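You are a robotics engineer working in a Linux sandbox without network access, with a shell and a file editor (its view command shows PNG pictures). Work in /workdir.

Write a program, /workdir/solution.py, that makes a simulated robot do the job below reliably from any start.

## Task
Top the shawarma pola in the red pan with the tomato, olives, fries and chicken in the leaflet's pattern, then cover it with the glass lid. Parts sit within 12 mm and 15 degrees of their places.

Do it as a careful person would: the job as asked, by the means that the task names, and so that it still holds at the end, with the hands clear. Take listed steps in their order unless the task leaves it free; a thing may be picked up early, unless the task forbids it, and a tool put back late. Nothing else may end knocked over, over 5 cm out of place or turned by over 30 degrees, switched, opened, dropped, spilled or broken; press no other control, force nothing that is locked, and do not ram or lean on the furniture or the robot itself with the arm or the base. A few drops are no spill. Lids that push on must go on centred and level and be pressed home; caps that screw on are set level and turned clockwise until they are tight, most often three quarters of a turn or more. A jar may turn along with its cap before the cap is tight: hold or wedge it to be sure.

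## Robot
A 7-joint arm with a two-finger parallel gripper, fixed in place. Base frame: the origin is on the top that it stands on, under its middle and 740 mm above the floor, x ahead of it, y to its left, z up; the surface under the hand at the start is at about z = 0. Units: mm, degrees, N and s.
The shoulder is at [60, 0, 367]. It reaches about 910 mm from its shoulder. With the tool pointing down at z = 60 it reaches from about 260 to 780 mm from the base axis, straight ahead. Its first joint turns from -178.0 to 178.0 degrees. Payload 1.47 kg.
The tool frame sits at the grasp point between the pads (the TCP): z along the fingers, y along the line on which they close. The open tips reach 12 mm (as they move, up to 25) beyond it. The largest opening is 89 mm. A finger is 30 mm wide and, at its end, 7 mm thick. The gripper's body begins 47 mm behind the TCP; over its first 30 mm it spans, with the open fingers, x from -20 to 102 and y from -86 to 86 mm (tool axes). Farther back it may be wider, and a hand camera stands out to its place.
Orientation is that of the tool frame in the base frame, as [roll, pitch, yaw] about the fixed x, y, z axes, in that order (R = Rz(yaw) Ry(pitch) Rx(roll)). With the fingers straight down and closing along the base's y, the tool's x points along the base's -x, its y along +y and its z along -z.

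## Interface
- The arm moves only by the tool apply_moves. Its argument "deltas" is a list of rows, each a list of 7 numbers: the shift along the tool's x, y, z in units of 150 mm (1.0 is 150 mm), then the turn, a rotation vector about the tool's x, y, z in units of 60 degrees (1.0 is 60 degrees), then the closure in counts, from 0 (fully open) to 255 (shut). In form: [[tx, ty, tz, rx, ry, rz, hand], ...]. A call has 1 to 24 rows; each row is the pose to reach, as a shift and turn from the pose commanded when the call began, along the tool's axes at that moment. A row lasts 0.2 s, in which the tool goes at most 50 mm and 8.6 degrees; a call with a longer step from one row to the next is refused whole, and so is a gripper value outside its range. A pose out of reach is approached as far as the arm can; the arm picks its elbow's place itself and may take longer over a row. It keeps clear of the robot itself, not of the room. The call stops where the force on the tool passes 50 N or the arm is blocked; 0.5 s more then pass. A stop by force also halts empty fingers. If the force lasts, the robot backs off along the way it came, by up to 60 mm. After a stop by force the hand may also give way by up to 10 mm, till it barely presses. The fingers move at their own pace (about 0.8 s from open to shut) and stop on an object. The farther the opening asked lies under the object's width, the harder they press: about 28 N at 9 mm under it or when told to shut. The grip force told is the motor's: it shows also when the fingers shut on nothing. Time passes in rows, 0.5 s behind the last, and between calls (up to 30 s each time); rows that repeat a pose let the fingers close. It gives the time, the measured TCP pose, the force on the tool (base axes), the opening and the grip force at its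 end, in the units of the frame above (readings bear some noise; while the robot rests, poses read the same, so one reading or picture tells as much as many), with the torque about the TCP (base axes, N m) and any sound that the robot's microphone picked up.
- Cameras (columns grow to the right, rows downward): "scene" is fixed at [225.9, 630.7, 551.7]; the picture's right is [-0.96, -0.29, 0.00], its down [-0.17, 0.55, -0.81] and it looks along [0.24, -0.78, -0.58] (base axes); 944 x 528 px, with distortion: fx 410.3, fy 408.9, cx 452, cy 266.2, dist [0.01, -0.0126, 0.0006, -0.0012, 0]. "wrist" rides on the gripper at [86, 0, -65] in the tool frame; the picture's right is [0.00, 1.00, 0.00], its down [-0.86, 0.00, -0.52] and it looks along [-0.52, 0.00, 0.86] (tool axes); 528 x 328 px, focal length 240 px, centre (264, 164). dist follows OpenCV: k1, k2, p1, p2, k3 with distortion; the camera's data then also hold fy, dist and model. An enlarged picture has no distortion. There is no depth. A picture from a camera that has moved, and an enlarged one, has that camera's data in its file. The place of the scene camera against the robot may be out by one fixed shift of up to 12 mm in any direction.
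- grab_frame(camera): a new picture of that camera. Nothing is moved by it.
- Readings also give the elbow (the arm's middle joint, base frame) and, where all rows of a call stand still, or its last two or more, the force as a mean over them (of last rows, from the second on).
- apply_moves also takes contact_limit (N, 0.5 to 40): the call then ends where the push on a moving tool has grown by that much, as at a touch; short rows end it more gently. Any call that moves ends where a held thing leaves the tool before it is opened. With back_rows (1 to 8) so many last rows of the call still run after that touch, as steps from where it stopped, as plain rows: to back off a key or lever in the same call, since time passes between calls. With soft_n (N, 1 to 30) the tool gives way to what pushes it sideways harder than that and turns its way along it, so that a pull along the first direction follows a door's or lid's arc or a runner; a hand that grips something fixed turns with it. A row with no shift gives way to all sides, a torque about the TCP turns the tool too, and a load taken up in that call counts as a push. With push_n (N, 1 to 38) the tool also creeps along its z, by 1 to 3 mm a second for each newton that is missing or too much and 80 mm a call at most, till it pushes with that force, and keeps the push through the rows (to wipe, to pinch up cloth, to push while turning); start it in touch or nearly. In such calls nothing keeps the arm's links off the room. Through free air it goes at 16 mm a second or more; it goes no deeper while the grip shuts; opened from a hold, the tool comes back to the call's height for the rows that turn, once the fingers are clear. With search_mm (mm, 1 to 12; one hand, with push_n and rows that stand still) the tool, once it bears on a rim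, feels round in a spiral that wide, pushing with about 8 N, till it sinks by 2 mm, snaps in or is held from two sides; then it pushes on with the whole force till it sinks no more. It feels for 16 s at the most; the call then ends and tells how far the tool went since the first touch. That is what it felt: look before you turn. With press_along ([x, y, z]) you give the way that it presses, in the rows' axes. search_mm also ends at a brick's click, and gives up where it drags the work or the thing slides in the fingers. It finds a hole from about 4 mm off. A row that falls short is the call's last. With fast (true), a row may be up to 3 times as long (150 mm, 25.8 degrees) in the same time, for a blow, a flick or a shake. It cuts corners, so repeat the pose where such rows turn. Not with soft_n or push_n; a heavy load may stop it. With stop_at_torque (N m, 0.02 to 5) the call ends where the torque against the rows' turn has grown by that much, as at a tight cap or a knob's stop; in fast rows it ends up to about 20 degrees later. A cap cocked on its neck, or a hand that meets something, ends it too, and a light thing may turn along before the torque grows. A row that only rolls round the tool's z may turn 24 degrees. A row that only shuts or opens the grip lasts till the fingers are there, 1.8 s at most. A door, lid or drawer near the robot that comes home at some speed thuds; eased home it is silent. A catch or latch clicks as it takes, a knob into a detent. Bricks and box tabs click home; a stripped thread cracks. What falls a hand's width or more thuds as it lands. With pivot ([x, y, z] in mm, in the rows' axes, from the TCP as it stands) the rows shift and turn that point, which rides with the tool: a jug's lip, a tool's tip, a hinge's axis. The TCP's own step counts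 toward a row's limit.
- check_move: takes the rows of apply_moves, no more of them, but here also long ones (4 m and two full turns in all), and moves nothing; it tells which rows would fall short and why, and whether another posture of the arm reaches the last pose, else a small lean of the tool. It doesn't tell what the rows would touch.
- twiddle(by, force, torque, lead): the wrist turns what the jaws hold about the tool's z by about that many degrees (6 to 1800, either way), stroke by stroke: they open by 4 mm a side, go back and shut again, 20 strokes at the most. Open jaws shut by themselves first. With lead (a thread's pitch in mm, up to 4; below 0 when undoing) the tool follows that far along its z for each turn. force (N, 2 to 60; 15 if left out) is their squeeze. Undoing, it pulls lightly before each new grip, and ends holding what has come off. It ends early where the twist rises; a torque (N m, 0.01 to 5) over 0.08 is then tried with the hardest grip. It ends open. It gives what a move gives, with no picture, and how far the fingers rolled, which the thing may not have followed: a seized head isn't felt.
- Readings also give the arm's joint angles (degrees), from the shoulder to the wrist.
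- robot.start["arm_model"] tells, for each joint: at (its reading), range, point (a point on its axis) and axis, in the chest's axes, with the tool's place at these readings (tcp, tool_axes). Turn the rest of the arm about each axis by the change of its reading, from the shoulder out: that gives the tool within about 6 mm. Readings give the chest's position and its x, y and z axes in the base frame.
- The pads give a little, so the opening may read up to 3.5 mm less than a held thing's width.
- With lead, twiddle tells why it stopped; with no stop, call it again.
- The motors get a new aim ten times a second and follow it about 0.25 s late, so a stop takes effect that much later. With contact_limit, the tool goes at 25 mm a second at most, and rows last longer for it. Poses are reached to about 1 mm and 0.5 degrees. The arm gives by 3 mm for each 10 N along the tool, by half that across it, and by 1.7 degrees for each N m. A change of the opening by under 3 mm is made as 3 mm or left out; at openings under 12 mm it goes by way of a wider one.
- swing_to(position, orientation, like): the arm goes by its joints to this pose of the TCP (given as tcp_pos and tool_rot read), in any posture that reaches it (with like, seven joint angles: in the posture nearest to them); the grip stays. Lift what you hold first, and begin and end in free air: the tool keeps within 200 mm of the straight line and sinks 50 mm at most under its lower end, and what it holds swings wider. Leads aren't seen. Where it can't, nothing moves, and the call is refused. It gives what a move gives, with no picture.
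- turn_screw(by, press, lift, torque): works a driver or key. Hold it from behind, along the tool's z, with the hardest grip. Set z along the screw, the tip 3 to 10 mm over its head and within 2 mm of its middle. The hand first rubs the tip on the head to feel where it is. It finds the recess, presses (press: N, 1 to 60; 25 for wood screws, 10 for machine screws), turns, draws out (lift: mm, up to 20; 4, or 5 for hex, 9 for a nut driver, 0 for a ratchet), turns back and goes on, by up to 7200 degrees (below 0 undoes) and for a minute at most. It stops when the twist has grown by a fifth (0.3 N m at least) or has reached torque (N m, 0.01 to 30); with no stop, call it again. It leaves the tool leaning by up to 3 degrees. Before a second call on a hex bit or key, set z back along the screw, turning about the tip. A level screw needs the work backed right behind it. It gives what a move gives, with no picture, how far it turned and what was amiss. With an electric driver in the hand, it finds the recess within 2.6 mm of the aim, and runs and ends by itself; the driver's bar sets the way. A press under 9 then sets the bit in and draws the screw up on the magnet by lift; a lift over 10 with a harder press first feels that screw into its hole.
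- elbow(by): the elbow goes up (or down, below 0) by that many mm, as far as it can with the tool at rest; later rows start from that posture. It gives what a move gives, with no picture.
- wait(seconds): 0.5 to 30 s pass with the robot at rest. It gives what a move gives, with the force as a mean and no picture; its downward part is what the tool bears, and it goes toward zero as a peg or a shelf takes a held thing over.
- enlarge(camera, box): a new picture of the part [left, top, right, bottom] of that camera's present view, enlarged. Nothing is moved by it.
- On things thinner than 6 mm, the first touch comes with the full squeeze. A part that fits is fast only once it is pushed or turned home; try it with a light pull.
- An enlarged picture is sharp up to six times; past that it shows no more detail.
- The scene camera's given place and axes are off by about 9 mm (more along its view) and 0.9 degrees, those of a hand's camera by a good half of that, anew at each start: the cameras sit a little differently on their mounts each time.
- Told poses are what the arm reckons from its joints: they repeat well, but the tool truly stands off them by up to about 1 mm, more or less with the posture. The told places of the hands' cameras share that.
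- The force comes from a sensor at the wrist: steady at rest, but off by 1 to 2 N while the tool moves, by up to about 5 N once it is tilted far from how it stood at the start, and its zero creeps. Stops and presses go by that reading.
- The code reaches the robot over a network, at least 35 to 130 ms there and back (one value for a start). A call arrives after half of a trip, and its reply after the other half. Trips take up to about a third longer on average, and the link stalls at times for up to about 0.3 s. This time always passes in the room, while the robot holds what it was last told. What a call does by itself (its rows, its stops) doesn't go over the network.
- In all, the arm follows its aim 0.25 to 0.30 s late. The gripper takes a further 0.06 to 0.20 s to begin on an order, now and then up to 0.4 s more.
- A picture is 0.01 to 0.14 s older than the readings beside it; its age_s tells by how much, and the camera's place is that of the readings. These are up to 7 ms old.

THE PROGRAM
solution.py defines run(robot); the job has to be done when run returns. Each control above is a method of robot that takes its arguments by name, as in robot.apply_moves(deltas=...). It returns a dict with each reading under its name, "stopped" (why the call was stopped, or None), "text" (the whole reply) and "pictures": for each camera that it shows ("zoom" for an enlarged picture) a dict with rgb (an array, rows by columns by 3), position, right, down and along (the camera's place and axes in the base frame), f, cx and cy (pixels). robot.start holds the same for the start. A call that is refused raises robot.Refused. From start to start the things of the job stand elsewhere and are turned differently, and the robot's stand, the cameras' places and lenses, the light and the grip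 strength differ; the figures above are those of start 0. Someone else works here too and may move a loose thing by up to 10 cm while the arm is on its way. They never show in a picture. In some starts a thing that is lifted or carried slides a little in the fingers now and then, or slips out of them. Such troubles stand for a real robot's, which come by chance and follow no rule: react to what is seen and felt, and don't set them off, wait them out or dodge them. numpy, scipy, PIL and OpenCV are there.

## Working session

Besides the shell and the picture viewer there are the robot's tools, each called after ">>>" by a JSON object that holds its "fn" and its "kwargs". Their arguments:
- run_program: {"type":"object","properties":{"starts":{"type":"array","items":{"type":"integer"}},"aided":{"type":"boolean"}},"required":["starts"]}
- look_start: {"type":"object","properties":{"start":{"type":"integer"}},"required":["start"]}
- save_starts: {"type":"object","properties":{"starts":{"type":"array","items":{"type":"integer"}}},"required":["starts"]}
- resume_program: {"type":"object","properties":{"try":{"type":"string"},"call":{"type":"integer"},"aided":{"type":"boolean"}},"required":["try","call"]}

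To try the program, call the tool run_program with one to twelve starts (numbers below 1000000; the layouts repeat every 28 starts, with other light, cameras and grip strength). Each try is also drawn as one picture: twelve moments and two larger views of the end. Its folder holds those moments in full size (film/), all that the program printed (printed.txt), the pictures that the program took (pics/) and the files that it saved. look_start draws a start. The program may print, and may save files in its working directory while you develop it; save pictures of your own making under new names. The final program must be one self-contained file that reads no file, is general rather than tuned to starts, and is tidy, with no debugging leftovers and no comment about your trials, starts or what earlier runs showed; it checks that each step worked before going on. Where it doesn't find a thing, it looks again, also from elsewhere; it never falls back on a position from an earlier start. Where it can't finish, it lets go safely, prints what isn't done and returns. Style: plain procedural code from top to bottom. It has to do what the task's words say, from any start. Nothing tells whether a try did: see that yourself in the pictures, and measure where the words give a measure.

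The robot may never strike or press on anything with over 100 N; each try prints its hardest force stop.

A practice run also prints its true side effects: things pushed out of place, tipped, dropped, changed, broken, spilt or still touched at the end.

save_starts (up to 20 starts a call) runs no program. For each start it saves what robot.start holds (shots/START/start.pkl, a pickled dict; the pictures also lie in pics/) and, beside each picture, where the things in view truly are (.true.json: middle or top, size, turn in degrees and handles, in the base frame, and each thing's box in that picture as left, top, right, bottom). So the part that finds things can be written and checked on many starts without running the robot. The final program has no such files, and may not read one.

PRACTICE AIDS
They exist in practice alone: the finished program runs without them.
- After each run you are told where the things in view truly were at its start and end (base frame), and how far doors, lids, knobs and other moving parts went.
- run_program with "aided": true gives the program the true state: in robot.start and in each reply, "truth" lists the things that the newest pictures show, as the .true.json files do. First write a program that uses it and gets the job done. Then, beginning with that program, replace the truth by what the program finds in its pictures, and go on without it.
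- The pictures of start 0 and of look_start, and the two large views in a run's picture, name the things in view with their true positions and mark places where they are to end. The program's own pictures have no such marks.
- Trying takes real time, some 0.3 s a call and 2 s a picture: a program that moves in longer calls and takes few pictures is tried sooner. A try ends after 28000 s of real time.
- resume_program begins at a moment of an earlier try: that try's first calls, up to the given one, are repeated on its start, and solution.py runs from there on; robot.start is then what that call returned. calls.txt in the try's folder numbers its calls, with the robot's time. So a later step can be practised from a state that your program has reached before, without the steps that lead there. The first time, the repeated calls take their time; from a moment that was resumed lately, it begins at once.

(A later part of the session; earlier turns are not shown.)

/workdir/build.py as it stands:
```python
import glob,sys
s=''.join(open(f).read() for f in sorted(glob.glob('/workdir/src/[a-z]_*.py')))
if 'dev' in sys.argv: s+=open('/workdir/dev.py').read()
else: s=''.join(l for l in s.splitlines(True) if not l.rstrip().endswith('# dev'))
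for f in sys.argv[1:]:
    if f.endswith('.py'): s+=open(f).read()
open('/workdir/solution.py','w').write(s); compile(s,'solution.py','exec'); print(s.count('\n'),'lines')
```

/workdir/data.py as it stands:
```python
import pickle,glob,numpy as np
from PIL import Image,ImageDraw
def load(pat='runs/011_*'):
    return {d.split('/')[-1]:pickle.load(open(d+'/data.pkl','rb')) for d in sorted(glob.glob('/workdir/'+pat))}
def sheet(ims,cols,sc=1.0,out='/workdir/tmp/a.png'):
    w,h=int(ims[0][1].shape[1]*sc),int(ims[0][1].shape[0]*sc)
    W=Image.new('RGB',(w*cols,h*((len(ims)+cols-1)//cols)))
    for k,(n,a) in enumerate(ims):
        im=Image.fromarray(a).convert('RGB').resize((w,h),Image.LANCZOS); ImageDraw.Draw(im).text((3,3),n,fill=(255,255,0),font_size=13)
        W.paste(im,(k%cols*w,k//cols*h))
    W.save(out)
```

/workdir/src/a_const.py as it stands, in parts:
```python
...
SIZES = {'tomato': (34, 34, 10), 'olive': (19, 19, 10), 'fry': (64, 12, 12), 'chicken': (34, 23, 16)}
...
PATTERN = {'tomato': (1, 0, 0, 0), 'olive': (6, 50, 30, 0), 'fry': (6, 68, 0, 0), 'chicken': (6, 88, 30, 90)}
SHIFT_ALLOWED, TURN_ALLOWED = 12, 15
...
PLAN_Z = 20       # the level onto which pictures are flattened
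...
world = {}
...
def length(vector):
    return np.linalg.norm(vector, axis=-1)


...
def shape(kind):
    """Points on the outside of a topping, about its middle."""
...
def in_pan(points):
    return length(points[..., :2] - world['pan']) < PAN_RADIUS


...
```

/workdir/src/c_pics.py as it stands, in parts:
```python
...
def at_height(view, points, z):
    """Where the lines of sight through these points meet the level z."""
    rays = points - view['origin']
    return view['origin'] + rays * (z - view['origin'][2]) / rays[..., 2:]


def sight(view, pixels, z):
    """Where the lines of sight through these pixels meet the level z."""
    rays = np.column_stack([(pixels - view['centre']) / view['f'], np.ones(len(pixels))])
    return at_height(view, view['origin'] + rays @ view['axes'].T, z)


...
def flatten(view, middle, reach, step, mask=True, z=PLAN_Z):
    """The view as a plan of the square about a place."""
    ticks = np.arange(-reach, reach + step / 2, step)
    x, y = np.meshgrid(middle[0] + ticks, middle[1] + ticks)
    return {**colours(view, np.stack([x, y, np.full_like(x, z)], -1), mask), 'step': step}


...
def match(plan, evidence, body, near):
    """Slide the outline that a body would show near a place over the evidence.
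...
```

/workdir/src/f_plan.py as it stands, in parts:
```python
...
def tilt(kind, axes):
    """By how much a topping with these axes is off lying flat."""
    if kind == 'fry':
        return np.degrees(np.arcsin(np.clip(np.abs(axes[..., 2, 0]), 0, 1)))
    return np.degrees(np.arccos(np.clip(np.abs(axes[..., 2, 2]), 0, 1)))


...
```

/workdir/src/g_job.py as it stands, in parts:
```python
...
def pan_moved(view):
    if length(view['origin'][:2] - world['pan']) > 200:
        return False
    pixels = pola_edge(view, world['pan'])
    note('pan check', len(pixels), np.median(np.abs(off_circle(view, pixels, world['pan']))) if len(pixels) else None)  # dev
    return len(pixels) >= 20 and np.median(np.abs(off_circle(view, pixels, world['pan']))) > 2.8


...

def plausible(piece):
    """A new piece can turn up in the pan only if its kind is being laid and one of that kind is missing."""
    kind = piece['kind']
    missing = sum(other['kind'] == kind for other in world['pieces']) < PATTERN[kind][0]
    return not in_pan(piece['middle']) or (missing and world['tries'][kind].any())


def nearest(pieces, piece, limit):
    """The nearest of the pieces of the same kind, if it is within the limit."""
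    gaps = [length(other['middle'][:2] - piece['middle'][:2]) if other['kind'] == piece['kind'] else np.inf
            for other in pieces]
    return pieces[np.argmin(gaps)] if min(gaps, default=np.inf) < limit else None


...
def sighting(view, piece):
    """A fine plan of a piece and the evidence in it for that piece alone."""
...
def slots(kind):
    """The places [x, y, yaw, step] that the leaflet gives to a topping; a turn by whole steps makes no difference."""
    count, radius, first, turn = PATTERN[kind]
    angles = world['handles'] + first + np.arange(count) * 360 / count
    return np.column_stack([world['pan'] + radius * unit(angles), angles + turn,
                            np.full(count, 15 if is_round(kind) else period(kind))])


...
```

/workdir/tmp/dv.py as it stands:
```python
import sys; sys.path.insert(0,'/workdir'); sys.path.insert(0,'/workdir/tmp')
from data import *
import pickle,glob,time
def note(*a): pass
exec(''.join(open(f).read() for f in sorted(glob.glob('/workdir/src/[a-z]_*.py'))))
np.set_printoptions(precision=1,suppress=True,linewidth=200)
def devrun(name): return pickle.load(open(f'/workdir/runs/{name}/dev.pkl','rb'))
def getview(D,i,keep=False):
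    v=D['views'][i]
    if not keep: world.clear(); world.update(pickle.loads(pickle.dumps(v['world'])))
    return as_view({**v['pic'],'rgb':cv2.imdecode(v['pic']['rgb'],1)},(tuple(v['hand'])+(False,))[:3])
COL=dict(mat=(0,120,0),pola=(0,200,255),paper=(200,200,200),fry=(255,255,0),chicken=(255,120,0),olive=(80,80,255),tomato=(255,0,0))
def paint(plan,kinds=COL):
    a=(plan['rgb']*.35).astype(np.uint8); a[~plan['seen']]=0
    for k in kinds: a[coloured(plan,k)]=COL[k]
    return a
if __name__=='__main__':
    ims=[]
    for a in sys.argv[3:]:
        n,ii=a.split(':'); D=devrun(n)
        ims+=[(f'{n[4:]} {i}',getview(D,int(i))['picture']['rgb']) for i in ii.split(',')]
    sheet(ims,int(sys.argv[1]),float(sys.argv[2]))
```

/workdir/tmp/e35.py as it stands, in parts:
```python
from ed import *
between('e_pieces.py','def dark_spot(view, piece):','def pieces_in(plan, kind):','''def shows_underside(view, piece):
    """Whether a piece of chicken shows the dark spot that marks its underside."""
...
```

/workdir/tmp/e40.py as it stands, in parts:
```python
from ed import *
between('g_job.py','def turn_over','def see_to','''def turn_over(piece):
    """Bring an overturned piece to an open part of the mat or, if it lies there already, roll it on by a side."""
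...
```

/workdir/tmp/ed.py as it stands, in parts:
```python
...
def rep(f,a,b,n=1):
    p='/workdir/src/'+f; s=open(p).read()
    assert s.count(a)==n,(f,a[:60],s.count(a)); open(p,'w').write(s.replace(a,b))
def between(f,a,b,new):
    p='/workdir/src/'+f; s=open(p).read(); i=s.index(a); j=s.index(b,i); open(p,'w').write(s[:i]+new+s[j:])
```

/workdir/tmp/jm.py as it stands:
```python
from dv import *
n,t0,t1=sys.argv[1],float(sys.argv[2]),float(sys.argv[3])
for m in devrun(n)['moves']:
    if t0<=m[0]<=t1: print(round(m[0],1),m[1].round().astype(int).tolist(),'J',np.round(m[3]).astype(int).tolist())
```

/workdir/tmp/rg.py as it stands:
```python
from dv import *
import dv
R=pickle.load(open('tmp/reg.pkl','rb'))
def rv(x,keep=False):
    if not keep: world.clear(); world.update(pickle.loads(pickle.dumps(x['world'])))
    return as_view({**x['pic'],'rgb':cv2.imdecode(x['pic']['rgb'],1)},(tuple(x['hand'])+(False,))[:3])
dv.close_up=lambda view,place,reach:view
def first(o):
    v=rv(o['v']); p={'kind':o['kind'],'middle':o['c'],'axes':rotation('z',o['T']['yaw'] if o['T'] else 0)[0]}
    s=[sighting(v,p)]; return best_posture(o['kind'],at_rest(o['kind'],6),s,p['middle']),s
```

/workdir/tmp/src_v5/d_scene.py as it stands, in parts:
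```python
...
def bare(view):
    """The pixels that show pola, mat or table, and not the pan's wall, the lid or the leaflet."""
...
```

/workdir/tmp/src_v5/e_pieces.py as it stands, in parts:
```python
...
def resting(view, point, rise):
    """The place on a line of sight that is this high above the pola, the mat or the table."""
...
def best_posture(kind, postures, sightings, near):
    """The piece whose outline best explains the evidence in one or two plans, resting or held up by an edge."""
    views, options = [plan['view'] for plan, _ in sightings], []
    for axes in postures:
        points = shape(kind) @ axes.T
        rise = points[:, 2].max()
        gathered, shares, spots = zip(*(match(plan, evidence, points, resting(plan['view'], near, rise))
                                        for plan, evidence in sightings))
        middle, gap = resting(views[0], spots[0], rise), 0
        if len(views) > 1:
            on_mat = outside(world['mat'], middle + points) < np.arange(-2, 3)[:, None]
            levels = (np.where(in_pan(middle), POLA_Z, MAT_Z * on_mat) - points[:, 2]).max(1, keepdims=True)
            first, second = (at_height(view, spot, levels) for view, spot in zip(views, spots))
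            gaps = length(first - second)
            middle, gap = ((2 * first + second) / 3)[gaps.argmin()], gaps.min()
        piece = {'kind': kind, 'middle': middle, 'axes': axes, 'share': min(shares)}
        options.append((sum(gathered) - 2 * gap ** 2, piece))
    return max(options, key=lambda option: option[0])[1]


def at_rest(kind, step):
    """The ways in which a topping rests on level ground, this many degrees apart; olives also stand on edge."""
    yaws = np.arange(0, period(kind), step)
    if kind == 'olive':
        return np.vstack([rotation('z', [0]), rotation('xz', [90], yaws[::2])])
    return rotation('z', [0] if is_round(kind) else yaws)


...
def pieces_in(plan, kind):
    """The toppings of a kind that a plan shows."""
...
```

View /workdir/tmp/a.png

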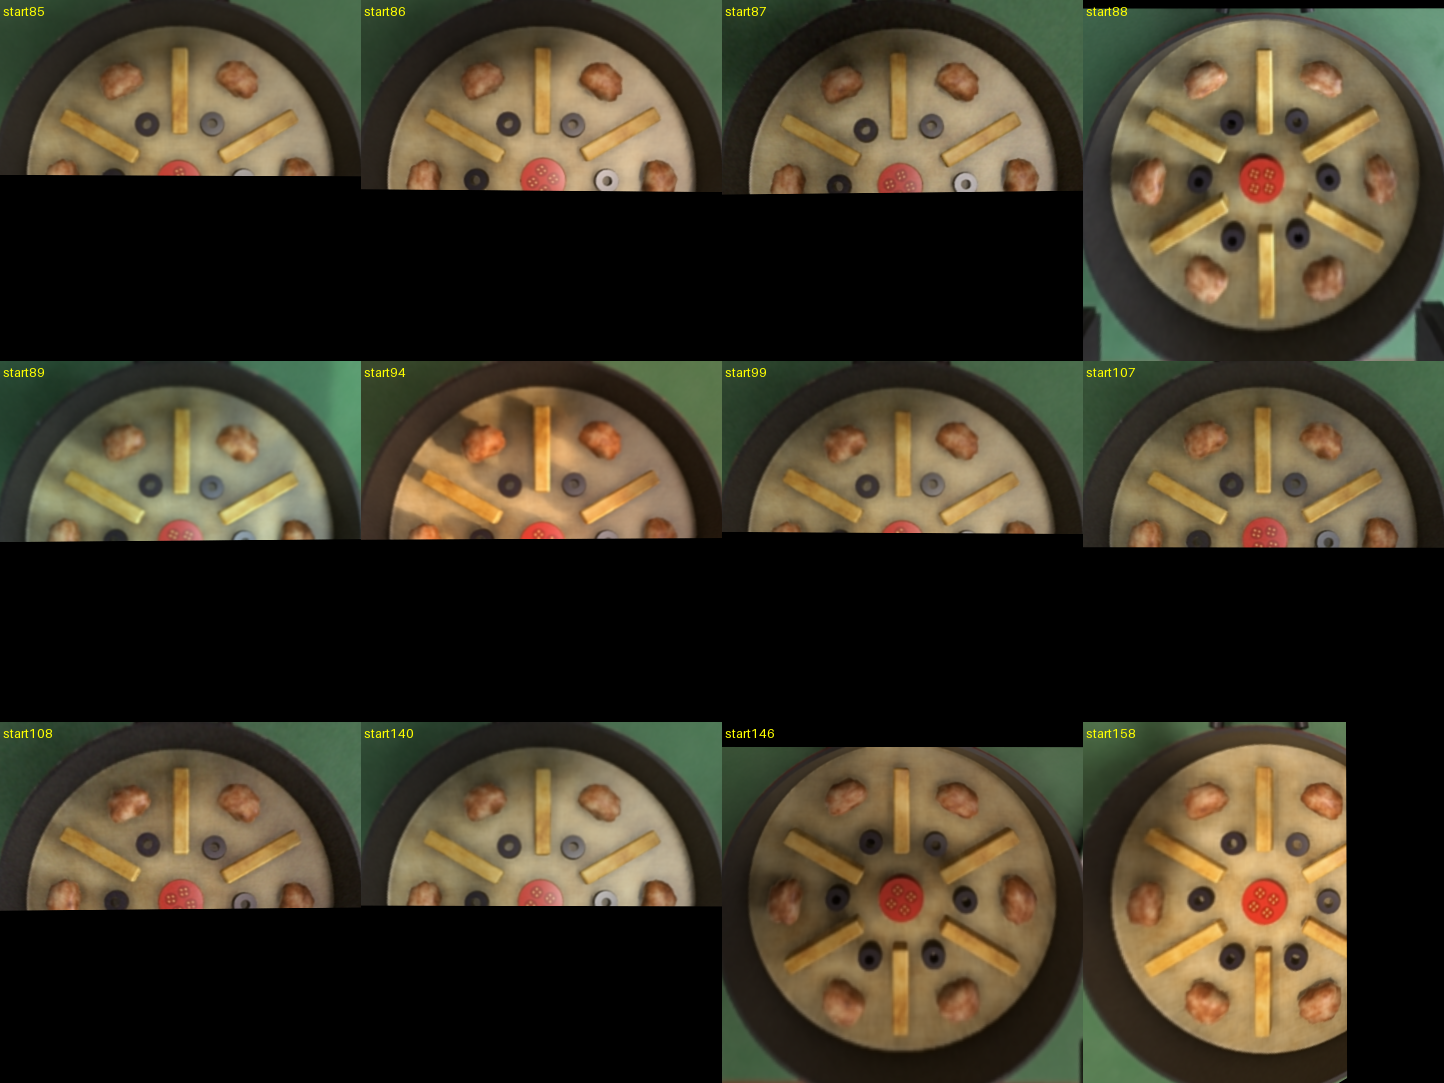

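```bash
cd /workdir && awk '$1>150 && $1<800' runs/028_start87/log.txt | grep -vE " view |  spot|short|gripped|home|lowered -?0\.|misfit .* 0\.[0-4]|tilt 0.0 share 0.[89]|truth err \[ ?-?[01]\..* tilt 0$|pan check .* (0\.|1\.|None)" | sed -E 's/ +/ /g' | cut -c1-175 | head -90
```

```text
 154.8 c123 two views [219.8 132.8 15. ] 0.0 tilt 0.0 [0. 0. 1.] share 0.77
 154.8 c123 truth err [-0.2 -0.2 5. ] yaw 174.0 err 6.0 tilt 40
 154.8 c123 misfit olive 0 27.87
 154.8 c124 plan 3.1 grasp [219.8 132.8 36.2 -0. 0. 0. ] 30 drop [527. 0.6 56.9 -0.5 0. 0. ]
 163.8 c128 MISSED
 170.5 c133 truth err [-58.3 -56.1 10. ] yaw 165.0 err 15.0 tilt 0
 170.5 c133 misfit olive 1 30.21
 170.5 c134 plan 54.1 grasp [166.6 80.9 40. -0. -20. 0. ] 30 drop [505.3 -42.5 61.8 -0.5 -15. 0.1]
 192.2 c149 truth err [-72.5 -40.2 0. ] yaw -1.0 err 1.0 tilt 0
 201.0 c157 two views [220.4 137.4 10.6] -0.0 tilt 45.0 [0. 0.7 0.7] share 0.55
 201.0 c157 misfit olive 0 27.98
 201.0 c158 plan 26.3 grasp [220.4 143.3 32.9 -90. -0. -30. ] 30 drop [529.4 -8.9 58.4 -75.5 -2.5 9.7]
 219.8 c166 move stopped in row 5: the force on the tool changed by as much a to [529.4 -8.9 58.4 -75.5 -2.5 9.7] off [ 0.7 -1.2 5.9 -0. 0. 0.3] F [0.2, -0.1, 0.7] J [1.7, 31.
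 219.8 c166 lowered 5.9 17.2 28.1
 219.8 c166 BLOCKED
 227.2 c170 move stopped in row 6: the force on the tool changed by as much a to [340. -39.8 38.4 -90. -0. 10. ] off [-0.4 -0.5 6.2 -0. 0.1 -0.2] F [0.3, 0.1, 1.0] J [-3.5, 16
 227.2 c170 lowered 6.2 17.2 28.1
 235.5 c183 truth err [-70.9 42.9 0. ] yaw -1.0 err 1.0 tilt 0
 237.5 c187 misfit olive 0 15.55
 237.5 c188 plan 3.5 grasp [342. -24.6 36.2 -15. 0. 0. ] 30 drop [527. 0.6 56.9 -15.5 0. 0. ]
 260.2 c206 misfit fry 5 24.54
 260.2 c207 plan 4.9 grasp [332.8 -94.1 36.4 3. 0. 0. ] 23 drop [614.2 -7.5 57.1 29.5 0. 0. ]
 281.9 c225 misfit fry 4 26.01
 281.9 c226 plan 4.8 grasp [ 309.1 -150.9 36.4 -42. 0. 0. ] 23 drop [613.6 -79.5 57.1 -30.5 0. 0. ]
 298.0 c234 lowered 1.0 11.7 20.3
 305.9 c244 misfit fry 0 29.2
 305.9 c253 plan 25.3 grasp [223.8 -97.3 38.8 3. -10. -0.5] 23 drop [552.2 29. 64.6 -90.5 0. -0. ]
 321.3 c260 pan check 54 2.02
 333.3 c269 truth err [-56.8 36.3 0. ] yaw -150.0 err 60.0 tilt 0
 337.6 c273 misfit fry 3 27.48
 337.6 c274 plan 10.1 grasp [ 226.2 -135.8 36.4 3. 0. 0. ] 23 drop [ 550.9 -114.9 57.1 -90.5 0. -0. ]
 362.0 c292 misfit fry 1 26.73
 362.0 c293 plan 10.9 grasp [ 218.5 -181.2 36.4 6. 0. 0. ] 23 drop [489.5 -6.4 57.1 -30.5 0. 0. ]
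 388.0 c311 misfit fry 2 26.71
 388.0 c312 plan 81.3 grasp [ 244.5 -254.8 30.2 -90. -0. -20. ] 23 drop [474.8 -86.4 70.3 29.5 8.7 4.9]
 416.0 c330 misfit chicken 4 22.42
 416.0 c331 plan 16.0 grasp [382.1 34.3 35.9 12. 0. 0. ] 34 drop [637.4 -43.7 58.4 89.5 7. -0.1]
 428.6 c338 pan check 13 3.03
 434.9 c344 pan check 47 3.05
 442.0 c350 REFIND PAN [ 1.8 -3. -12.8 -0.7 0.3 1. 551.6 -43.7] 89.5
 447.8 c358 truth err [-20.5 -44. 0. ] yaw 164.0 err 16.0 tilt 0
 449.6 c362 examine olive [578.7 -1. 35. ] 0.0 tilt 0.0 share 0.77
 451.4 c366 examine olive [575.2 -86. 35. ] 0.0 tilt 0.0 share 0.78
 453.2 c370 examine olive [526.4 -85.2 35. ] 0.0 tilt 0.0 share 0.79
 453.2 c370 truth err [-48.6 0.8 0. ] yaw -1.0 err 1.0 tilt 0
 456.8 c378 examine olive [601.4 -43.6 35. ] 0.0 tilt 0.0 share 0.79
 459.1 c382 examine fry [492.7 -77.1 36. ] 30.0 tilt 0.0 share 0.77
 461.4 c386 examine fry [609.9 -10. 36. ] 30.0 tilt 0.0 share 0.79
 463.6 c390 examine fry [494.4 -9.4 36. ] 150.0 tilt 0.0 share 0.79
 465.4 c394 truth err [-56.6 34.5 0. ] yaw -150.0 err 60.0 tilt 0
 467.4 c397 pan check 70 2.06
 472.9 c406 examine chicken [514.7 103.2 17.8] -3.0 tilt 0.0 share 0.03
 472.9 c406 truth err [-126.3 149.2 -20.2] yaw 90.0 err 87.0 tilt 0
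 475.3 c410 examine chicken [397.8 114. 17.8] 90.0 tilt 0.0 share 0.02
 475.3 c410 truth err [107.8 -6. -0.2] yaw 169.0 err -79.0 tilt 0
 479.3 c414 misfit chicken 3 28.34
 479.3 c415 plan 25.1 grasp [290. 25.1 38.7 -84. -7. -0.7] 34 drop [ 593.7 -118.1 59.8 -150.5 3.4 -6.1]
 492.3 c422 pan check 15 6.08
 499.1 c428 pan check 50 2.29
 502.8 c433 misfit chicken 5 27.59
 502.8 c434 plan 16.0 grasp [273.7 -42.6 35.9 -15. 0. 0. ] 34 drop [595.1 30.2 58.4 -30.5 3.6 6. ]
 516.6 c441 pan check 14 2.04
 526.6 c452 misfit chicken 4 32.18
 526.6 c453 plan 16.5 grasp [290.9 121.4 35.9 -12. 0. 0. ] 34 drop [637.4 -44.4 58.4 -90.5 7. -0.1]
 539.5 c460 pan check 14 2.23
 542.0 c461 move stopped in row 4: the force on the tool changed by as much a to [637.4 -44.4 58.4 -90.5 7. -0.1] off [-2.2 -0.1 12.5 -0.3 0.2 -0.3] F [-0.3, -0.1, 0.6] J [-3.
 542.0 c461 lowered 12.5 21.6 28.2
 542.0 c461 BLOCKED
 556.1 c474 examine olive [601.4 -42.1 35. ] 0.0 tilt 0.0 share 0.78
 566.8 c490 truth err [41.2 65.8 -0.2] yaw 176.0 err -29.0 tilt 0
 566.8 c490 misfit chicken 2 25.27
 566.8 c493 plan 41.4 grasp [239.7 22.5 38.2 -33. -8.4 5.4] 34 drop [ 507.7 -117.1 60.7 150.1 5.2 -11.1]
 584.6 c501 pan check 20 4.73
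 593.1 c507 REFIND PAN [ 1.6 -3.2 -12.5 -0.7 0.3 1. 552.2 -43.9] 89.5
 605.8 c511 lowered 1.1 20.8 27.9
 608.2 c513 SEARCH tomato
 614.4 c524 examine olive [599. -43. 35.] 0.0 tilt 0.0 share 0.62
 614.4 c524 truth err [-2. 1. 0.] yaw -150.0 err -30.0 tilt 0
 616.3 c528 examine olive [575.4 -1.5 35. ] 0.0 tilt 0.0 share 0.62
 618.3 c532 examine olive [523.6 1.7 35. ] 0.0 tilt 0.0 share 0.62
 620.5 c536 examine olive [502.3 -41.4 35. ] 0.0 tilt 0.0 share 0.67
 620.5 c536 truth err [-22.7 -42.4 0. ] yaw 164.0 err 16.0 tilt 0
 622.7 c540 examine olive [523.9 -84.9 35. ] 0.0 tilt 0.0 share 0.6
 622.7 c540 truth err [-51.1 1.1 0. ] yaw -1.0 err 1.0 tilt 0
 626.5 c548 examine olive [572.3 -84.6 39.5] 30.0 tilt 90.0 share 0.69
 626.5 c548 truth err [-2.7 1.4 4.5] yaw -1.0 err 31.0 tilt 0
 626.5 c548 misfit olive 3 2.4
 626.5 c549 plan 177.0 grasp [582.1 -94.4 60.2 -45. -14.1 14.1] 25 drop [570.5 -90.3 63.9 24.3 27.3 12.3]
 666.9 c565 examine olive [601.1 -41.9 35. ] 0.0 tilt 0.0 share 0.79
 668.7 c569 misfit olive 3 1.24
```

```bash
cd /workdir && python3 tmp/jm.py 028_start158 104 132; grep -E "^ *(118.9|442.2)" runs/028_start158/log.txt | cut -c1-330 | head -4; python3 tmp/jm.py 028_start158 430 446; grep -n "blocked" runs/028_start158/calls.txt | cut -c1-300 | head
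```

```text
106.8 [578, -2, 57, -15, 0, 0] J [-26, 40, 25, 115, -31, 32, 36]
108.0 [577, -2, 57, -15, 0, 0] J [-26, 40, 25, 115, -31, 32, 36]
109.3 [578, -2, 108, -15, 0, 0] J [-28, 33, 29, 116, -26, 37, 33]
110.6 [528, -2, 132, 0, 0, 0] J [-37, 23, 36, 128, -24, 35, 16]
114.1 [263, 131, 112, -90, 0, 0] J [-2, -14, 44, 173, 30, 19, 103]
117.9 [262, 82, 99, -90, 0, 0] J [-1, -12, 34, 178, 29, 14, 94]
118.9 [262, 82, 36, -90, 0, 0] J [-2, -10, 35, 178, 28, 12, 94]
119.7 [262, 82, 114, -90, 0, 0] J [1, -19, 33, 178, 30, 21, 94]
122.7 [553, -10, 195, -90, 0, 0] J [-24, 16, 24, 121, -9, 44, 96]
125.8 [213, 143, 108, -90, 0, -15] J [12, -12, 42, 172, -3, 29, 145]
130.5 [190, 154, 108, -90, -15, -15] J [-1, -6, 52, 164, 10, 41, 131]
 118.9 c100   move stopped in row 1: the arm was blocked (arm near the robot's  to [262.1  82.2  36.2 -90.    0.    0. ] off [ 0.3  0.3 57.7 -0.1 -0.2  0. ] F [-0.1, -0.1, 0.2] J [-2.1, -9.6, 34.6, 177.7, 28.2, 11.7, 94.5]
 118.9 c100 MISSED
 442.2 c349   move stopped in row 2: the arm was blocked (arm near the robot's  to [299.2 -19.8  35.9 -21.    0.    0. ] off [-0.3 -1.1 59.5  0.3 -0.  -0. ] F [-0.3, -0.2, 0.1] J [-42.3, -7.1, 45.7, 174.0, 25.1, 12.1, -0.8]
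 442.2 c349 MISSED
431.2 [554, -147, 132, 30, 0, 0] J [-33, 27, 17, 118, -13, 38, -37]
435.6 [299, -69, 112, 90, 0, 0] J [-38, -10, 26, 173, 16, 17, -117]
440.8 [299, -20, 108, -21, 0, 0] J [-38, -13, 44, 174, 30, 17, -4]
442.2 [299, -20, 36, -21, 0, 0] J [-42, -7, 46, 174, 25, 12, -1]
443.0 [299, -21, 115, -21, 0, 0] J [-37, -16, 42, 174, 31, 20, -5]
445.8 [522, -28, 195, -30, 0, 0] J [-48, 14, 45, 128, -15, 43, 37]
```

```bash
cd /workdir && awk '($1>440 && $1<480) || ($1>606 && $1<700)' runs/028_start87/log.txt | grep -vE "  spot|short|truth|misfit .* 0\.[0-4]" | sed -E 's/ +/ /g' | cut -c1-140 | grep -vE "zoom" | head -75; grep -E "^ *[0-9.]+ c[0-9]+ survey" runs/028_start87/log.txt | cut -c1-200; sed -n 101,102p runs/028_start158/calls.txt | cut -c1-400
```

```text
 442.0 c350 view 92 [554.3 -62.5 258. -80.1 1.1 -4.7] 
 442.0 c350 REFIND PAN [ 1.8 -3. -12.8 -0.7 0.3 1. 551.6 -43.7] 89.5
 446.0 c353 view 93 [526.9 1.1 132.1 -59.8 -0.2 -0.2] 
 446.0 c353 pan check 58 0.7
 446.0 c354 examine tomato [552.2 -42.6 35. ] 0.0 tilt 0.0 share 0.86
 447.8 c357 view 95 [480.1 0. 130.9 -59.9 0.2 0.2] 
 447.8 c357 pan check 52 1.51
 447.8 c358 examine olive [504.5 -43. 35. ] 0.0 tilt 0.0 share 0.8
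 449.6 c361 view 97 [553.1 39.6 131.9 -59.9 -0.4 -0.3] 
 449.6 c361 pan check 55 1.02
 449.6 c362 examine olive [578.7 -1. 35. ] 0.0 tilt 0.0 share 0.77
 451.4 c365 view 99 [549.6 -42.8 131.6 -60. 0.2 0.2] 
 451.4 c365 pan check 69 1.09
 451.4 c366 examine olive [575.2 -86. 35. ] 0.0 tilt 0.0 share 0.78
 453.2 c369 view 101 [502.5 -43.7 132.3 -60.1 0.3 0.1] 
 453.2 c369 pan check 62 1.3
 453.2 c370 examine olive [526.4 -85.2 35. ] 0.0 tilt 0.0 share 0.79
 455.2 c373 view 103 [504.7 44. 130.7 -60.1 -0.3 -0.4] 
 455.2 c373 pan check 58 1.38
 455.2 c374 examine olive [525.7 2.2 35. ] 0.0 tilt 0.0 share 0.8
 456.8 c377 view 105 [576.8 -2.7 132.3 -60. 0. 0.4] 
 456.8 c377 pan check 63 0.44
 456.8 c378 examine olive [601.4 -43.6 35. ] 0.0 tilt 0.0 share 0.79
 459.1 c381 view 107 [468.4 -33.3 131.9 -60.1 0.2 -0.1] 
 459.1 c381 pan check 48 1.59
 459.1 c382 examine fry [492.7 -77.1 36. ] 30.0 tilt 0.0 share 0.77
 461.4 c385 view 109 [585.6 32.4 131.2 -60. -0.2 -0.2] 
 461.4 c385 pan check 51 0.25
 461.4 c386 examine fry [609.9 -10. 36. ] 30.0 tilt 0.0 share 0.79
 463.6 c389 view 111 [468.5 34.1 131.2 -60. 0.3 0.1] 
 463.6 c389 pan check 55 1.68
 463.6 c390 examine fry [494.4 -9.4 36. ] 150.0 tilt 0.0 share 0.79
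 465.4 c393 view 113 [527. 66.7 132.6 -59.8 -0.2 -0. ] 
 465.4 c393 pan check 58 1.37
 465.4 c394 examine fry [552.4 24.5 36. ] 90.0 tilt 0.0 share 0.83
 467.4 c397 view 115 [528.1 -68.2 131. -59.9 -0.1 0.1] 
 467.4 c397 pan check 70 2.06
 467.4 c398 examine fry [ 551.9 -110.1 36. ] 90.0 tilt 0.0 share 0.85
 469.5 c401 view 117 [586.6 -36. 132.5 -60. -0.2 -0.1] 
 469.5 c401 pan check 71 0.54
 469.5 c402 examine fry [613. -77.5 36. ] 150.0 tilt 0.0 share 0.87
 472.9 c405 view 119 [455.6 128.7 111.8 -0.1 0.5 -0.2] 
 472.9 c405 pan check 19 0.3
 472.9 c406 examine chicken [514.7 103.2 17.8] -3.0 tilt 0.0 share 0.03
 475.3 c409 view 121 [294.7 127.4 112.5 -0.2 -0.2 0.3] 
 475.3 c410 examine chicken [397.8 114. 17.8] 90.0 tilt 0.0 share 0.02
 479.3 c413 view 123 [286.6 75.9 111.9 -89.9 -0. -0. ] 
 479.3 c414 examine chicken [287.4 24.8 17.8] 96.0 tilt 0.0 share 0.89
 479.3 c414 misfit chicken 3 28.34
 479.3 c415 plan 25.1 grasp [290. 25.1 38.7 -84. -7. -0.7] 34 drop [ 593.7 -118.1 59.8 -150.5 3.4 -6.1]
 608.2 c513 SEARCH tomato
 609.8 c516 view 151 [569.6 -72.6 204.2 119.7 0. -0.1] 
 609.8 c516 pan check 82 0.46
 612.5 c519 view 152 [575.9 -85.1 133.3 120.3 -0.2 -0. ] 
 612.5 c519 pan check 73 0.27
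 612.5 c520 examine tomato [549.6 -42.3 35. ] 0.0 tilt 0.0 share 0.86
 614.4 c523 view 154 [621.6 -86.5 131.5 119.7 -0.4 0. ] 
 614.4 c523 pan check 63 1.72
 614.4 c524 examine olive [599. -43. 35.] 0.0 tilt 0.0 share 0.62
 616.3 c527 view 156 [598.8 -44. 132. 120.1 0.3 -0.1] 
 616.3 c527 pan check 76 1.24
 616.3 c528 examine olive [575.4 -1.5 35. ] 0.0 tilt 0.0 share 0.62
 618.3 c531 view 158 [549.6 -38.8 132.2 120.1 0.4 -0. ] 
 618.3 c531 pan check 74 0.43
 618.3 c532 examine olive [523.6 1.7 35. ] 0.0 tilt 0.0 share 0.62
 620.5 c535 view 160 [525. -82.8 131.6 119.8 -0.3 0.5] 
 620.5 c535 pan check 76 1.36
 620.5 c536 examine olive [502.3 -41.4 35. ] 0.0 tilt 0.0 share 0.67
 622.7 c539 view 162 [ 547. -126.8 132.5 120.3 -0.2 -0.1] 
 622.7 c539 pan check 62 0.57
 622.7 c540 examine olive [523.9 -84.9 35. ] 0.0 tilt 0.0 share 0.6
 624.6 c543 view 164 [574.9 -85.2 131.1 119.7 0. -0.1] 
 624.6 c543 pan check 71 0.53
 624.6 c544 examine tomato [549.3 -42.4 35. ] 0.0 tilt 0.0 share 0.85
 626.5 c547 view 166 [ 596.5 -126.4 132.3 120.3 0.1 0.1] 
  27.4 c17 survey {'camera error': array([  1.6,  -3.2, -12.1,  -0.7,   0.3,   1. ]), 'white': array([4.5, 4.5, 4.5], dtype=float32), 'leaflet': array([[ 281.5, -254.1],
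101 119.7 s apply_moves
102 119.8 s check_move
```

```bash
cd /workdir && cat > tmp/pv.py <<'EOF'
from dv import *
n=sys.argv[1]; D=devrun(n); ims=[]
for a in sys.argv[2:]:
    i,kind=a.split(':'); v=getview(D,int(i))
    if v['f']>300:
        c=sight(v,np.array([[264.,164]]),PLAN_Z)[0]; plan=flatten(v,c,60,0.5,bare(v))
    else:
        c=at_height(v,v['origin']+v['axes']@[0,-.2,1],PLAN_Z); plan=flatten(v,c,min(330,1.1*v['origin'][2]),1.25,bare(v))
        print(i,[(p['middle'].round().tolist(),round(float(p['share']),2)) for p in pieces_in(plan,kind)], 'known',[p['middle'][:2].round().tolist() for p in world['pieces'] if p['kind']==kind])
    rs=lambda a:cv2.resize(a,(330,330))
    ims+=[(f'{i}',cv2.resize(v['picture']['rgb'],(400,248))),(kind,rs(paint(plan,[kind])))]
sheet(ims,4,1)
EOF
python3 tmp/pv.py 028_start87 155:olive 167:olive 105:chicken 109:chicken 117:chicken 90:chicken
```

```text
105 [([643.0, -46.0, 38.0], 0.82)] known [[264.0, 146.0], [345.0, 127.0], [240.0, 26.0], [198.0, -40.0], [287.0, 128.0], [283.0, 29.0], [271.0, -39.0]]
109 [] known [[264.0, 146.0], [345.0, 127.0], [240.0, 26.0], [198.0, -40.0], [287.0, 128.0], [283.0, 29.0], [271.0, -39.0]]
117 [([644.0, -46.0, 38.0], 0.82)] known [[264.0, 146.0], [345.0, 127.0], [240.0, 26.0], [198.0, -40.0], [287.0, 128.0], [283.0, 29.0], [271.0, -39.0], [505.0, 129.0]]
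90 [([639.0, -44.0, 38.0], 0.85), ([275.0, -38.0, 18.0], 0.75)] known [[264.0, 146.0], [345.0, 127.0], [240.0, 26.0], [274.0, -40.0], [198.0, -40.0], [289.0, 29.0], [290.0, 123.0]]
```

View /workdir/tmp/a.png

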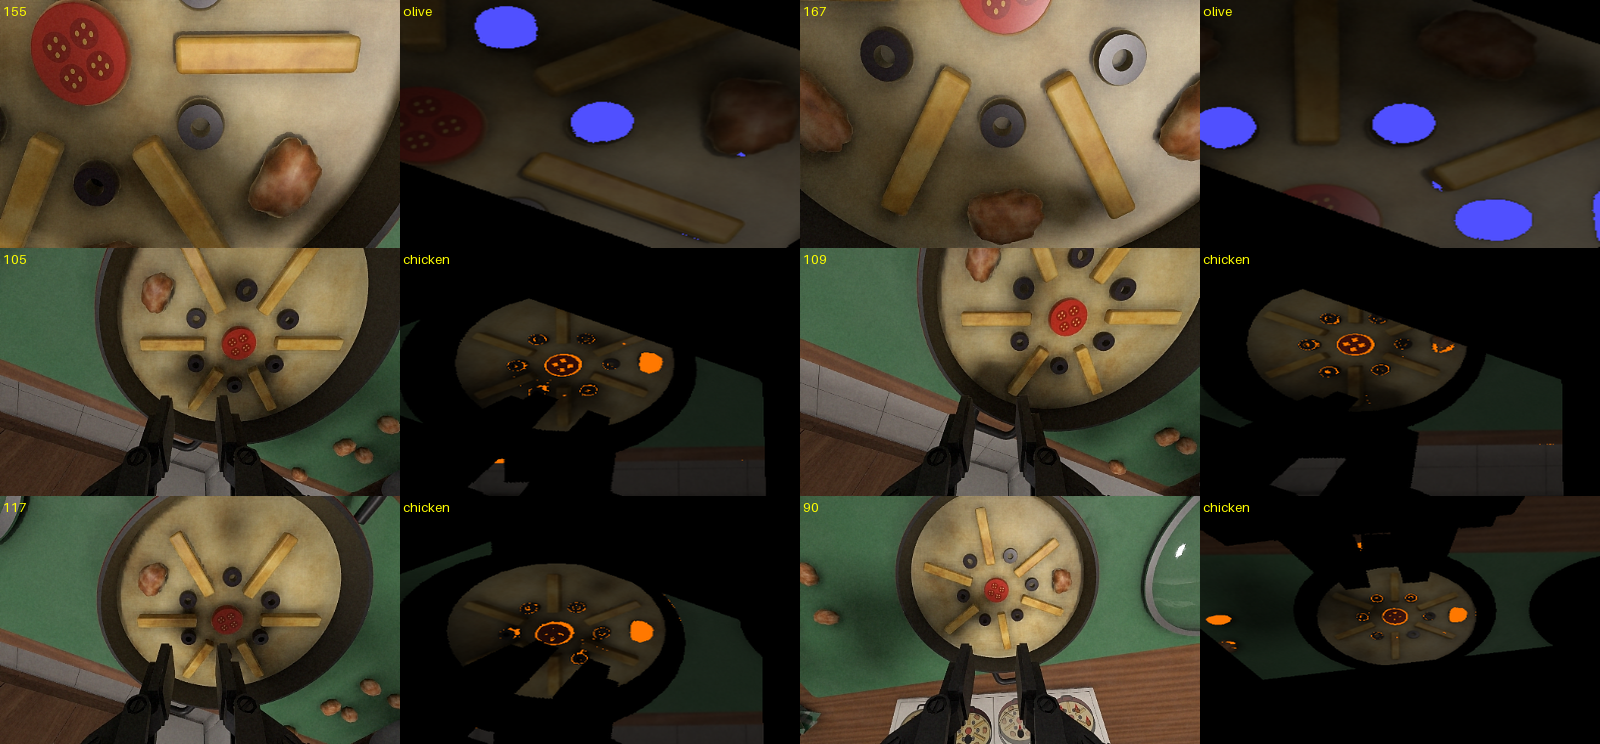

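```bash
cd /workdir && python3 tmp/mk.py && cat > tmp/ol.py <<'EOF'
from rg import *
ex=[o for o in R['ex'] if o['kind']=='olive' and o['share']>0.35]
E=[]
for o in ex:
    v=rv(o['v']); p={'kind':'olive','middle':o['c'],'axes':np.eye(3)}; plan,ev=sighting(v,p); P=at_rest('olive',6); g=[]
    for axes in P:
        pts=shape('olive')@axes.T; g.append(match(plan,ev,pts,resting(v,o['c'],pts[:,2].max()))[:2])
    g=np.array(g); k=1+g[1:,0].argmax()
    E.append((round(float(g[k,0]/g[0,0]),2),round(float(g[0,1]),2),round(float(g[k,1]),2),o['n'][4:],o['i'],o['T'] and o['T']['tilt']))
E.sort(reverse=True); print(len(E)); [print(e) for e in E[:42] if e[0]>0.85]
EOF
cat > tmp/ph.py <<'EOF'
from rg import *
out=[]; good={k:[] for k in SIZES}
for w in R['wide']:
    if w['v']['world'].get('leaflet') is None or not w['n'].startswith(('021','022','028')): continue
    view=rv(w['v']); mask=bare(view)
    if length(view['origin'][:2]-world['pan'])>170 or pan_moved(view): continue
    middle = at_height(view, view['origin'] + view['axes'] @ [0, -0.2, 1], PLAN_Z)
    plan=flatten(view,middle,min(330,1.1*view['origin'][2]),1.25,mask)
    for k in SIZES:
        for p in pieces_in(plan,k):
            if not in_pan(p['middle']): continue
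            if length(slots(k)[:,:2]-p['middle'][:2]).min()<12: good[k].append(p['share'])
            else: out.append((round(float(p['share']),2),k,w['n'][4:],w['i'],(p['middle'][:2]-world['pan']).round().tolist()))
out.sort(reverse=True); print(len(out)); [print(o) for o in out[:16]]
for k in good: print(k,len(good[k]),np.percentile(good[k],[5,10,25,50]).round(2)*100)
EOF
(python3 tmp/ol.py > tmp/o0.txt & python3 tmp/ph.py > tmp/o1.txt; wait); cat tmp/o0.txt tmp/o1.txt
```

```text
2705 898 88
819
(1.65, 0.31, 0.66, 'start65', 35, 90)
(1.63, 0.34, 0.77, 'start33', 82, 90)
(1.62, 0.36, 0.8, 'start88', 23, 90)
(1.61, 0.31, 0.63, 'start89', 25, 90)
(1.6, 0.35, 0.74, 'start33', 78, 90)
(1.59, 0.3, 0.6, 'start50', 33, None)
(1.58, 0.36, 0.78, 'start32', 20, 90)
(1.56, 0.31, 0.59, 'start60', 28, 90)
(1.54, 0.37, 0.73, 'start61', 25, 90)
(1.51, 0.39, 0.78, 'start5', 105, 90)
(1.48, 0.37, 0.68, 'start33', 31, 90)
(1.46, 0.4, 0.78, 'start33', 66, 90)
(1.44, 0.02, 0.03, 'start33', 20, None)
(1.43, 0.4, 0.71, 'start37', 30, 90)
(1.43, 0.02, 0.03, 'start33', 22, None)
(1.37, 0.41, 0.67, 'start33', 70, 90)
(1.34, 0.42, 0.68, 'start33', 74, 90)
(1.29, 0.48, 0.73, 'start36', 23, None)
(1.01, 0.59, 0.68, 'start87', 167, 0)
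(0.99, 0.63, 0.71, 'start87', 159, 0)
(0.99, 0.61, 0.69, 'start87', 157, 0)
(0.98, 0.6, 0.68, 'start87', 163, None)
(0.95, 0.63, 0.69, 'start87', 155, 0)
(0.92, 0.77, 0.8, 'start87', 33, 40)
(0.92, 0.71, 0.77, 'start33', 97, 180)
(0.91, 0.71, 0.78, 'start33', 123, 180)
(0.9, 0.83, 0.85, 'start86', 30, 43)
(0.9, 0.8, 0.84, 'start89', 37, 0)
(0.9, 0.73, 0.78, 'start33', 145, 180)
(0.9, 0.71, 0.77, 'start33', 107, 180)
(0.89, 0.73, 0.78, 'start58', 25, 0)
(0.89, 0.69, 0.71, 'start65', 110, None)
(0.89, 0.67, 0.7, 'start87', 161, None)
(0.88, 0.84, 0.83, 'start45', 13, None)
(0.88, 0.8, 0.8, 'start45', 18, None)
(0.88, 0.76, 0.77, 'start102', 18, 0)
(0.88, 0.76, 0.76, 'start47', 15, 0)
(0.88, 0.73, 0.73, 'start58', 42, None)
(0.88, 0.71, 0.72, 'start65', 112, 0)
(0.87, 0.85, 0.85, 'start61', 52, None)
(0.87, 0.84, 0.85, 'start84', 18, 0)
(0.87, 0.83, 0.85, 'start47', 32, None)
22
(0.77, 'olive', 'start60', 30, [-4.0, -6.0])
(0.63, 'olive', 'start61', 28, [-44.0, -35.0])
(0.62, 'olive', 'start77', 119, [10.0, 22.0])
(0.62, 'chicken', 'start89', 109, [1.0, -3.0])
(0.59, 'olive', 'start85', 50, [-75.0, 20.0])
(0.57, 'olive', 'start87', 171, [38.0, -38.0])
(0.51, 'olive', 'start40', 119, [-26.0, -16.0])
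(0.5, 'olive', 'start45', 110, [-29.0, 16.0])
(0.47, 'olive', 'start85', 40, [-73.0, 19.0])
(0.45, 'olive', 'start41', 123, [-25.0, 14.0])
(0.37, 'olive', 'start140', 117, [-27.0, -14.0])
(0.36, 'olive', 'start140', 117, [-25.0, 16.0])
(0.35, 'olive', 'start85', 128, [-25.0, 16.0])
(0.35, 'fry', 'start61', 105, [-45.0, -27.0])
(0.32, 'olive', 'start83', 119, [-32.0, -5.0])
(0.32, 'fry', 'start77', 119, [-0.0, -84.0])
tomato 118 [52. 61. 66. 71.]
olive 554 [31. 34. 43. 54.]
fry 445 [32. 37. 57. 71.]
chicken 261 [66. 76. 81. 84.]
```

```bash
cd /workdir/tmp && cat > e41.py <<'EOF'
from ed import *
between('g_job.py','def plausible','def nearest','''def plausible(piece):
    """A piece can turn up in the pan only once its kind is being laid: in a slot, or anywhere if one is missing."""
    kind = piece['kind']
    missing = sum(other['kind'] == kind for other in world['pieces']) < PATTERN[kind][0]
    in_slot = length(slots(kind)[:, :2] - piece['middle'][:2]).min() < SHIFT_ALLOWED
    return not in_pan(piece['middle']) or ((missing or in_slot) and world['tries'][kind].any())


''')
rep('e_pieces.py',"""        options.append((sum(gathered) - 2 * gap ** 2, piece))
""","""        likelihood = 0.87 if tilt(kind, axes) > 80 else 1
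        options.append((likelihood * sum(gathered) - 2 * gap ** 2, piece))
""")
EOF
python3 e41.py; cd ..; for s in 140 146 158; do echo == $s; awk '/FLIP/{p=1} p' runs/028_start$s/log.txt | grep -A1 -E "examine chicken" | grep -E "examine|truth" | paste - - | sed -E 's/ +/ /g' | awk '{print $1,$5,$6,$7,$8,"...",$(NF-1),$NF}' | cut -c1-70| paste -sd'|'; done; python3 - <<'EOF'
import pickle,glob
for r in sorted(glob.glob('/workdir/runs/028_*')):
    D=pickle.load(open(r+'/dev.pkl','rb')); seen={}
    for v in D['views'][-14:]:
        for t in v['truth']:
            if t['centre'][2]>30 and 'pan' not in t['name'] and 'lid' not in t['name']: seen[(t['name'][:3],round(t['centre'][0]/20),round(t['centre'][1]/20))]=t['tilt']
    print(r[-9:],len(seen),{k:v for k,v in seen.items() if v>3})
EOF
awk '$1>50 && $1<68' runs/028_start94/log.txt | grep -vE " view " | cut -c1-170; awk '$1>232 && $1<250' runs/028_start86/log.txt | grep -vE " view " | cut -c1-170;  awk '$1>450 && $1<466' runs/028_start85/log.txt | grep -vE " view " | cut -c1-170
```

```text
== 140
459.8 [333.7 58.5 17.8] 0.0 ... tilt 180|487.4 [333.1 61.2 17.8] 177.0 ... tilt 94|515.3 [332.2 61.1 17.8] 180.0 ... tilt 0|538.8 [ 509.7 -122.5 37.8] ... tilt 0|542.1 [213.7 20.8 17.8] 45.0 ... tilt 0|576.8 [510.1 32.8 37.8] -150.0 ... tilt 0|582.2 [197.9 -41.7 17.8] 174.0 ... tilt 0|606.7 [464.5 -45.2 37.8] -90.0 ... tilt 0
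== 146
463.1 [336.2 58.7 17.8] 177.0 ... tilt 180|470.6 [289.9 21.2 17.8] 21.0 ... tilt 0|492.9 [ 660. -123.3 37.8] ... tilt 0|496.6 [273.4 -42.3 17.8] 162.0 ... tilt 0|517.8 [659.8 29.3 37.8] 150.0 ... tilt 0|522.8 [209.9 -31.5 17.8] -18.0 ... tilt 0|543.5 [ 573.2 -126.2 37.8] ... tilt 0|548.5 [197.3 11.5 17.8] 177.0 ... tilt 180|569.4 [571.9 31.6 37.8] -153.0 ... tilt 0|572.8 [336.4 58.1 17.8] 177.0 ... tilt 180|600.8 [334.9 58.9 17.8] -177.0 ... tilt 94|629.2 [333.8 57.1 17.8] 0.0 ... tilt 0|651.7 [527.1 -45.5 37.8] -87.0 ... tilt 0
== 158
535.7 [335.7 59.2 17.8] 180.0 ... tilt 180|562.4 [334.5 59.9 17.8] -174.0 ... tilt 94|590.3 [334.9 56.6 17.8] 3.0 ... tilt 0|613.8 [508.4 31.6 37.8] -144.0 ... tilt 0|616.7 [298.5 -18.9 17.8] 159.0 ... tilt 0|648.5 [463.2 -44. 37.8] -90.0 ... tilt 0
_start107 14 {}
_start108 14 {}
_start140 14 {}
_start146 15 {}
_start158 14 {('fre', 25, 0): 90}
8_start85 14 {}
8_start86 14 {}
8_start87 14 {}
8_start88 14 {}
8_start89 14 {}
8_start94 14 {}
8_start99 14 {}
  50.6 c40 examine olive [339.1  28.9  15. ] 0.0 tilt 0.0 share 0.82
  50.6 c40    truth err [-1.9 -1.1  0. ] yaw -117.0 err -63.0 tilt 0
  50.6 c40 misfit olive 4 22.76
  50.6 c41 plan 2.4 grasp [339.1  28.9  36.2 -30.    0.    0. ] 30 drop [602.1 -44.7  56.9 -30.    0.    0. ]
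  58.5 c44 gripped 10.8 0.0
  59.7 c45 MISSED
  62.9 c50 examine olive [314.1  -9.9  15. ] 0.0 tilt 0.0 share 0.81
  62.9 c50    truth err [-1.9 -0.9  0. ] yaw -162.0 err -18.0 tilt 0
  62.9 c50 misfit olive 3 22.87
  62.9 c51 plan 2.2 grasp [314.1  -9.9  36.2 -60.    0.    0. ] 30 drop [577.1 -88.   56.9 -60.    0.    0. ]
 233.0 c170 pan check 0 None
 233.0 c171 examine fry [ 328.7 -147.1   16. ] 3.0 tilt 0.0 share 0.86
 233.0 c171    truth err [ 0.7 -1.1  0. ] yaw -176.0 err -1.0 tilt 0
 233.0 c171 misfit fry 5 24.66
 233.0 c172 plan 3.4 grasp [ 332.6 -146.8   36.4    3.     0.     0. ] 23 drop [615.5 -60.   57.1  30.    0.    0. ]
 241.0 c175 gripped 3.2 0.0
 242.2 c176 MISSED
 245.5 c181 examine fry [ 328.5 -189.3   16. ] 0.0 tilt 0.0 share 0.87
 245.5 c181    truth err [ 0.5 -1.3  0. ] yaw -179.0 err -1.0 tilt 0
 245.5 c181 misfit fry 4 24.14
 245.5 c182 plan 3.8 grasp [ 332.5 -189.3   36.4   -0.     0.     0. ] 23 drop [ 615.5 -132.    57.1  -30.     0.     0. ]
 458.5 c392 gripped 10.1 0.1
 459.7 c393 MISSED
 465.2 c398 examine chicken [214.8 -41.   17.8] 63.0 tilt 0.0 share 0.85
 465.2 c398    truth err [ 0.8  1.  -0.2] yaw 62.0 err 1.0 tilt 0
 465.2 c398   spot -0.13
 465.2 c398 misfit chicken 0 25.21
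 465.2 c399   short row 4, 5, 6, 7, 8, 9 (row 4: joint 7 at its end (1 is at the shoulder); short by 2.0 mm and 25.0 degrees; anot
 465.2 c400   short row 4, 5, 6, 7, 8, 9 (row 4: joint 7 at its end (1 is at the shoulder); short by 2.0 mm and 25.0 degrees; anot
 465.2 c401   short row 4, 5, 6, 7, 8, 9 (row 4: joint 2, 7 at its end (1 is at the shoulder); short by 1.0 mm and 25.0 degrees; a
 465.2 c402 plan 43.0 grasp [214.8 -41.   35.9  63.    0.    0. ] 34 drop [ 509.8   28.9   58.4 -150.    -3.5    6.1]
```

```bash
cd /workdir && python3 build.py && wc solution.py && awk 'length>120' solution.py | wc -l && grep -n "note(\|dev\b" solution.py | head; python3 -m pyflakes solution.py 2>&1 | head
```

```text
1445 lines
 1445  8500 66319 solution.py
0
python3.13: No module named pyflakes
```

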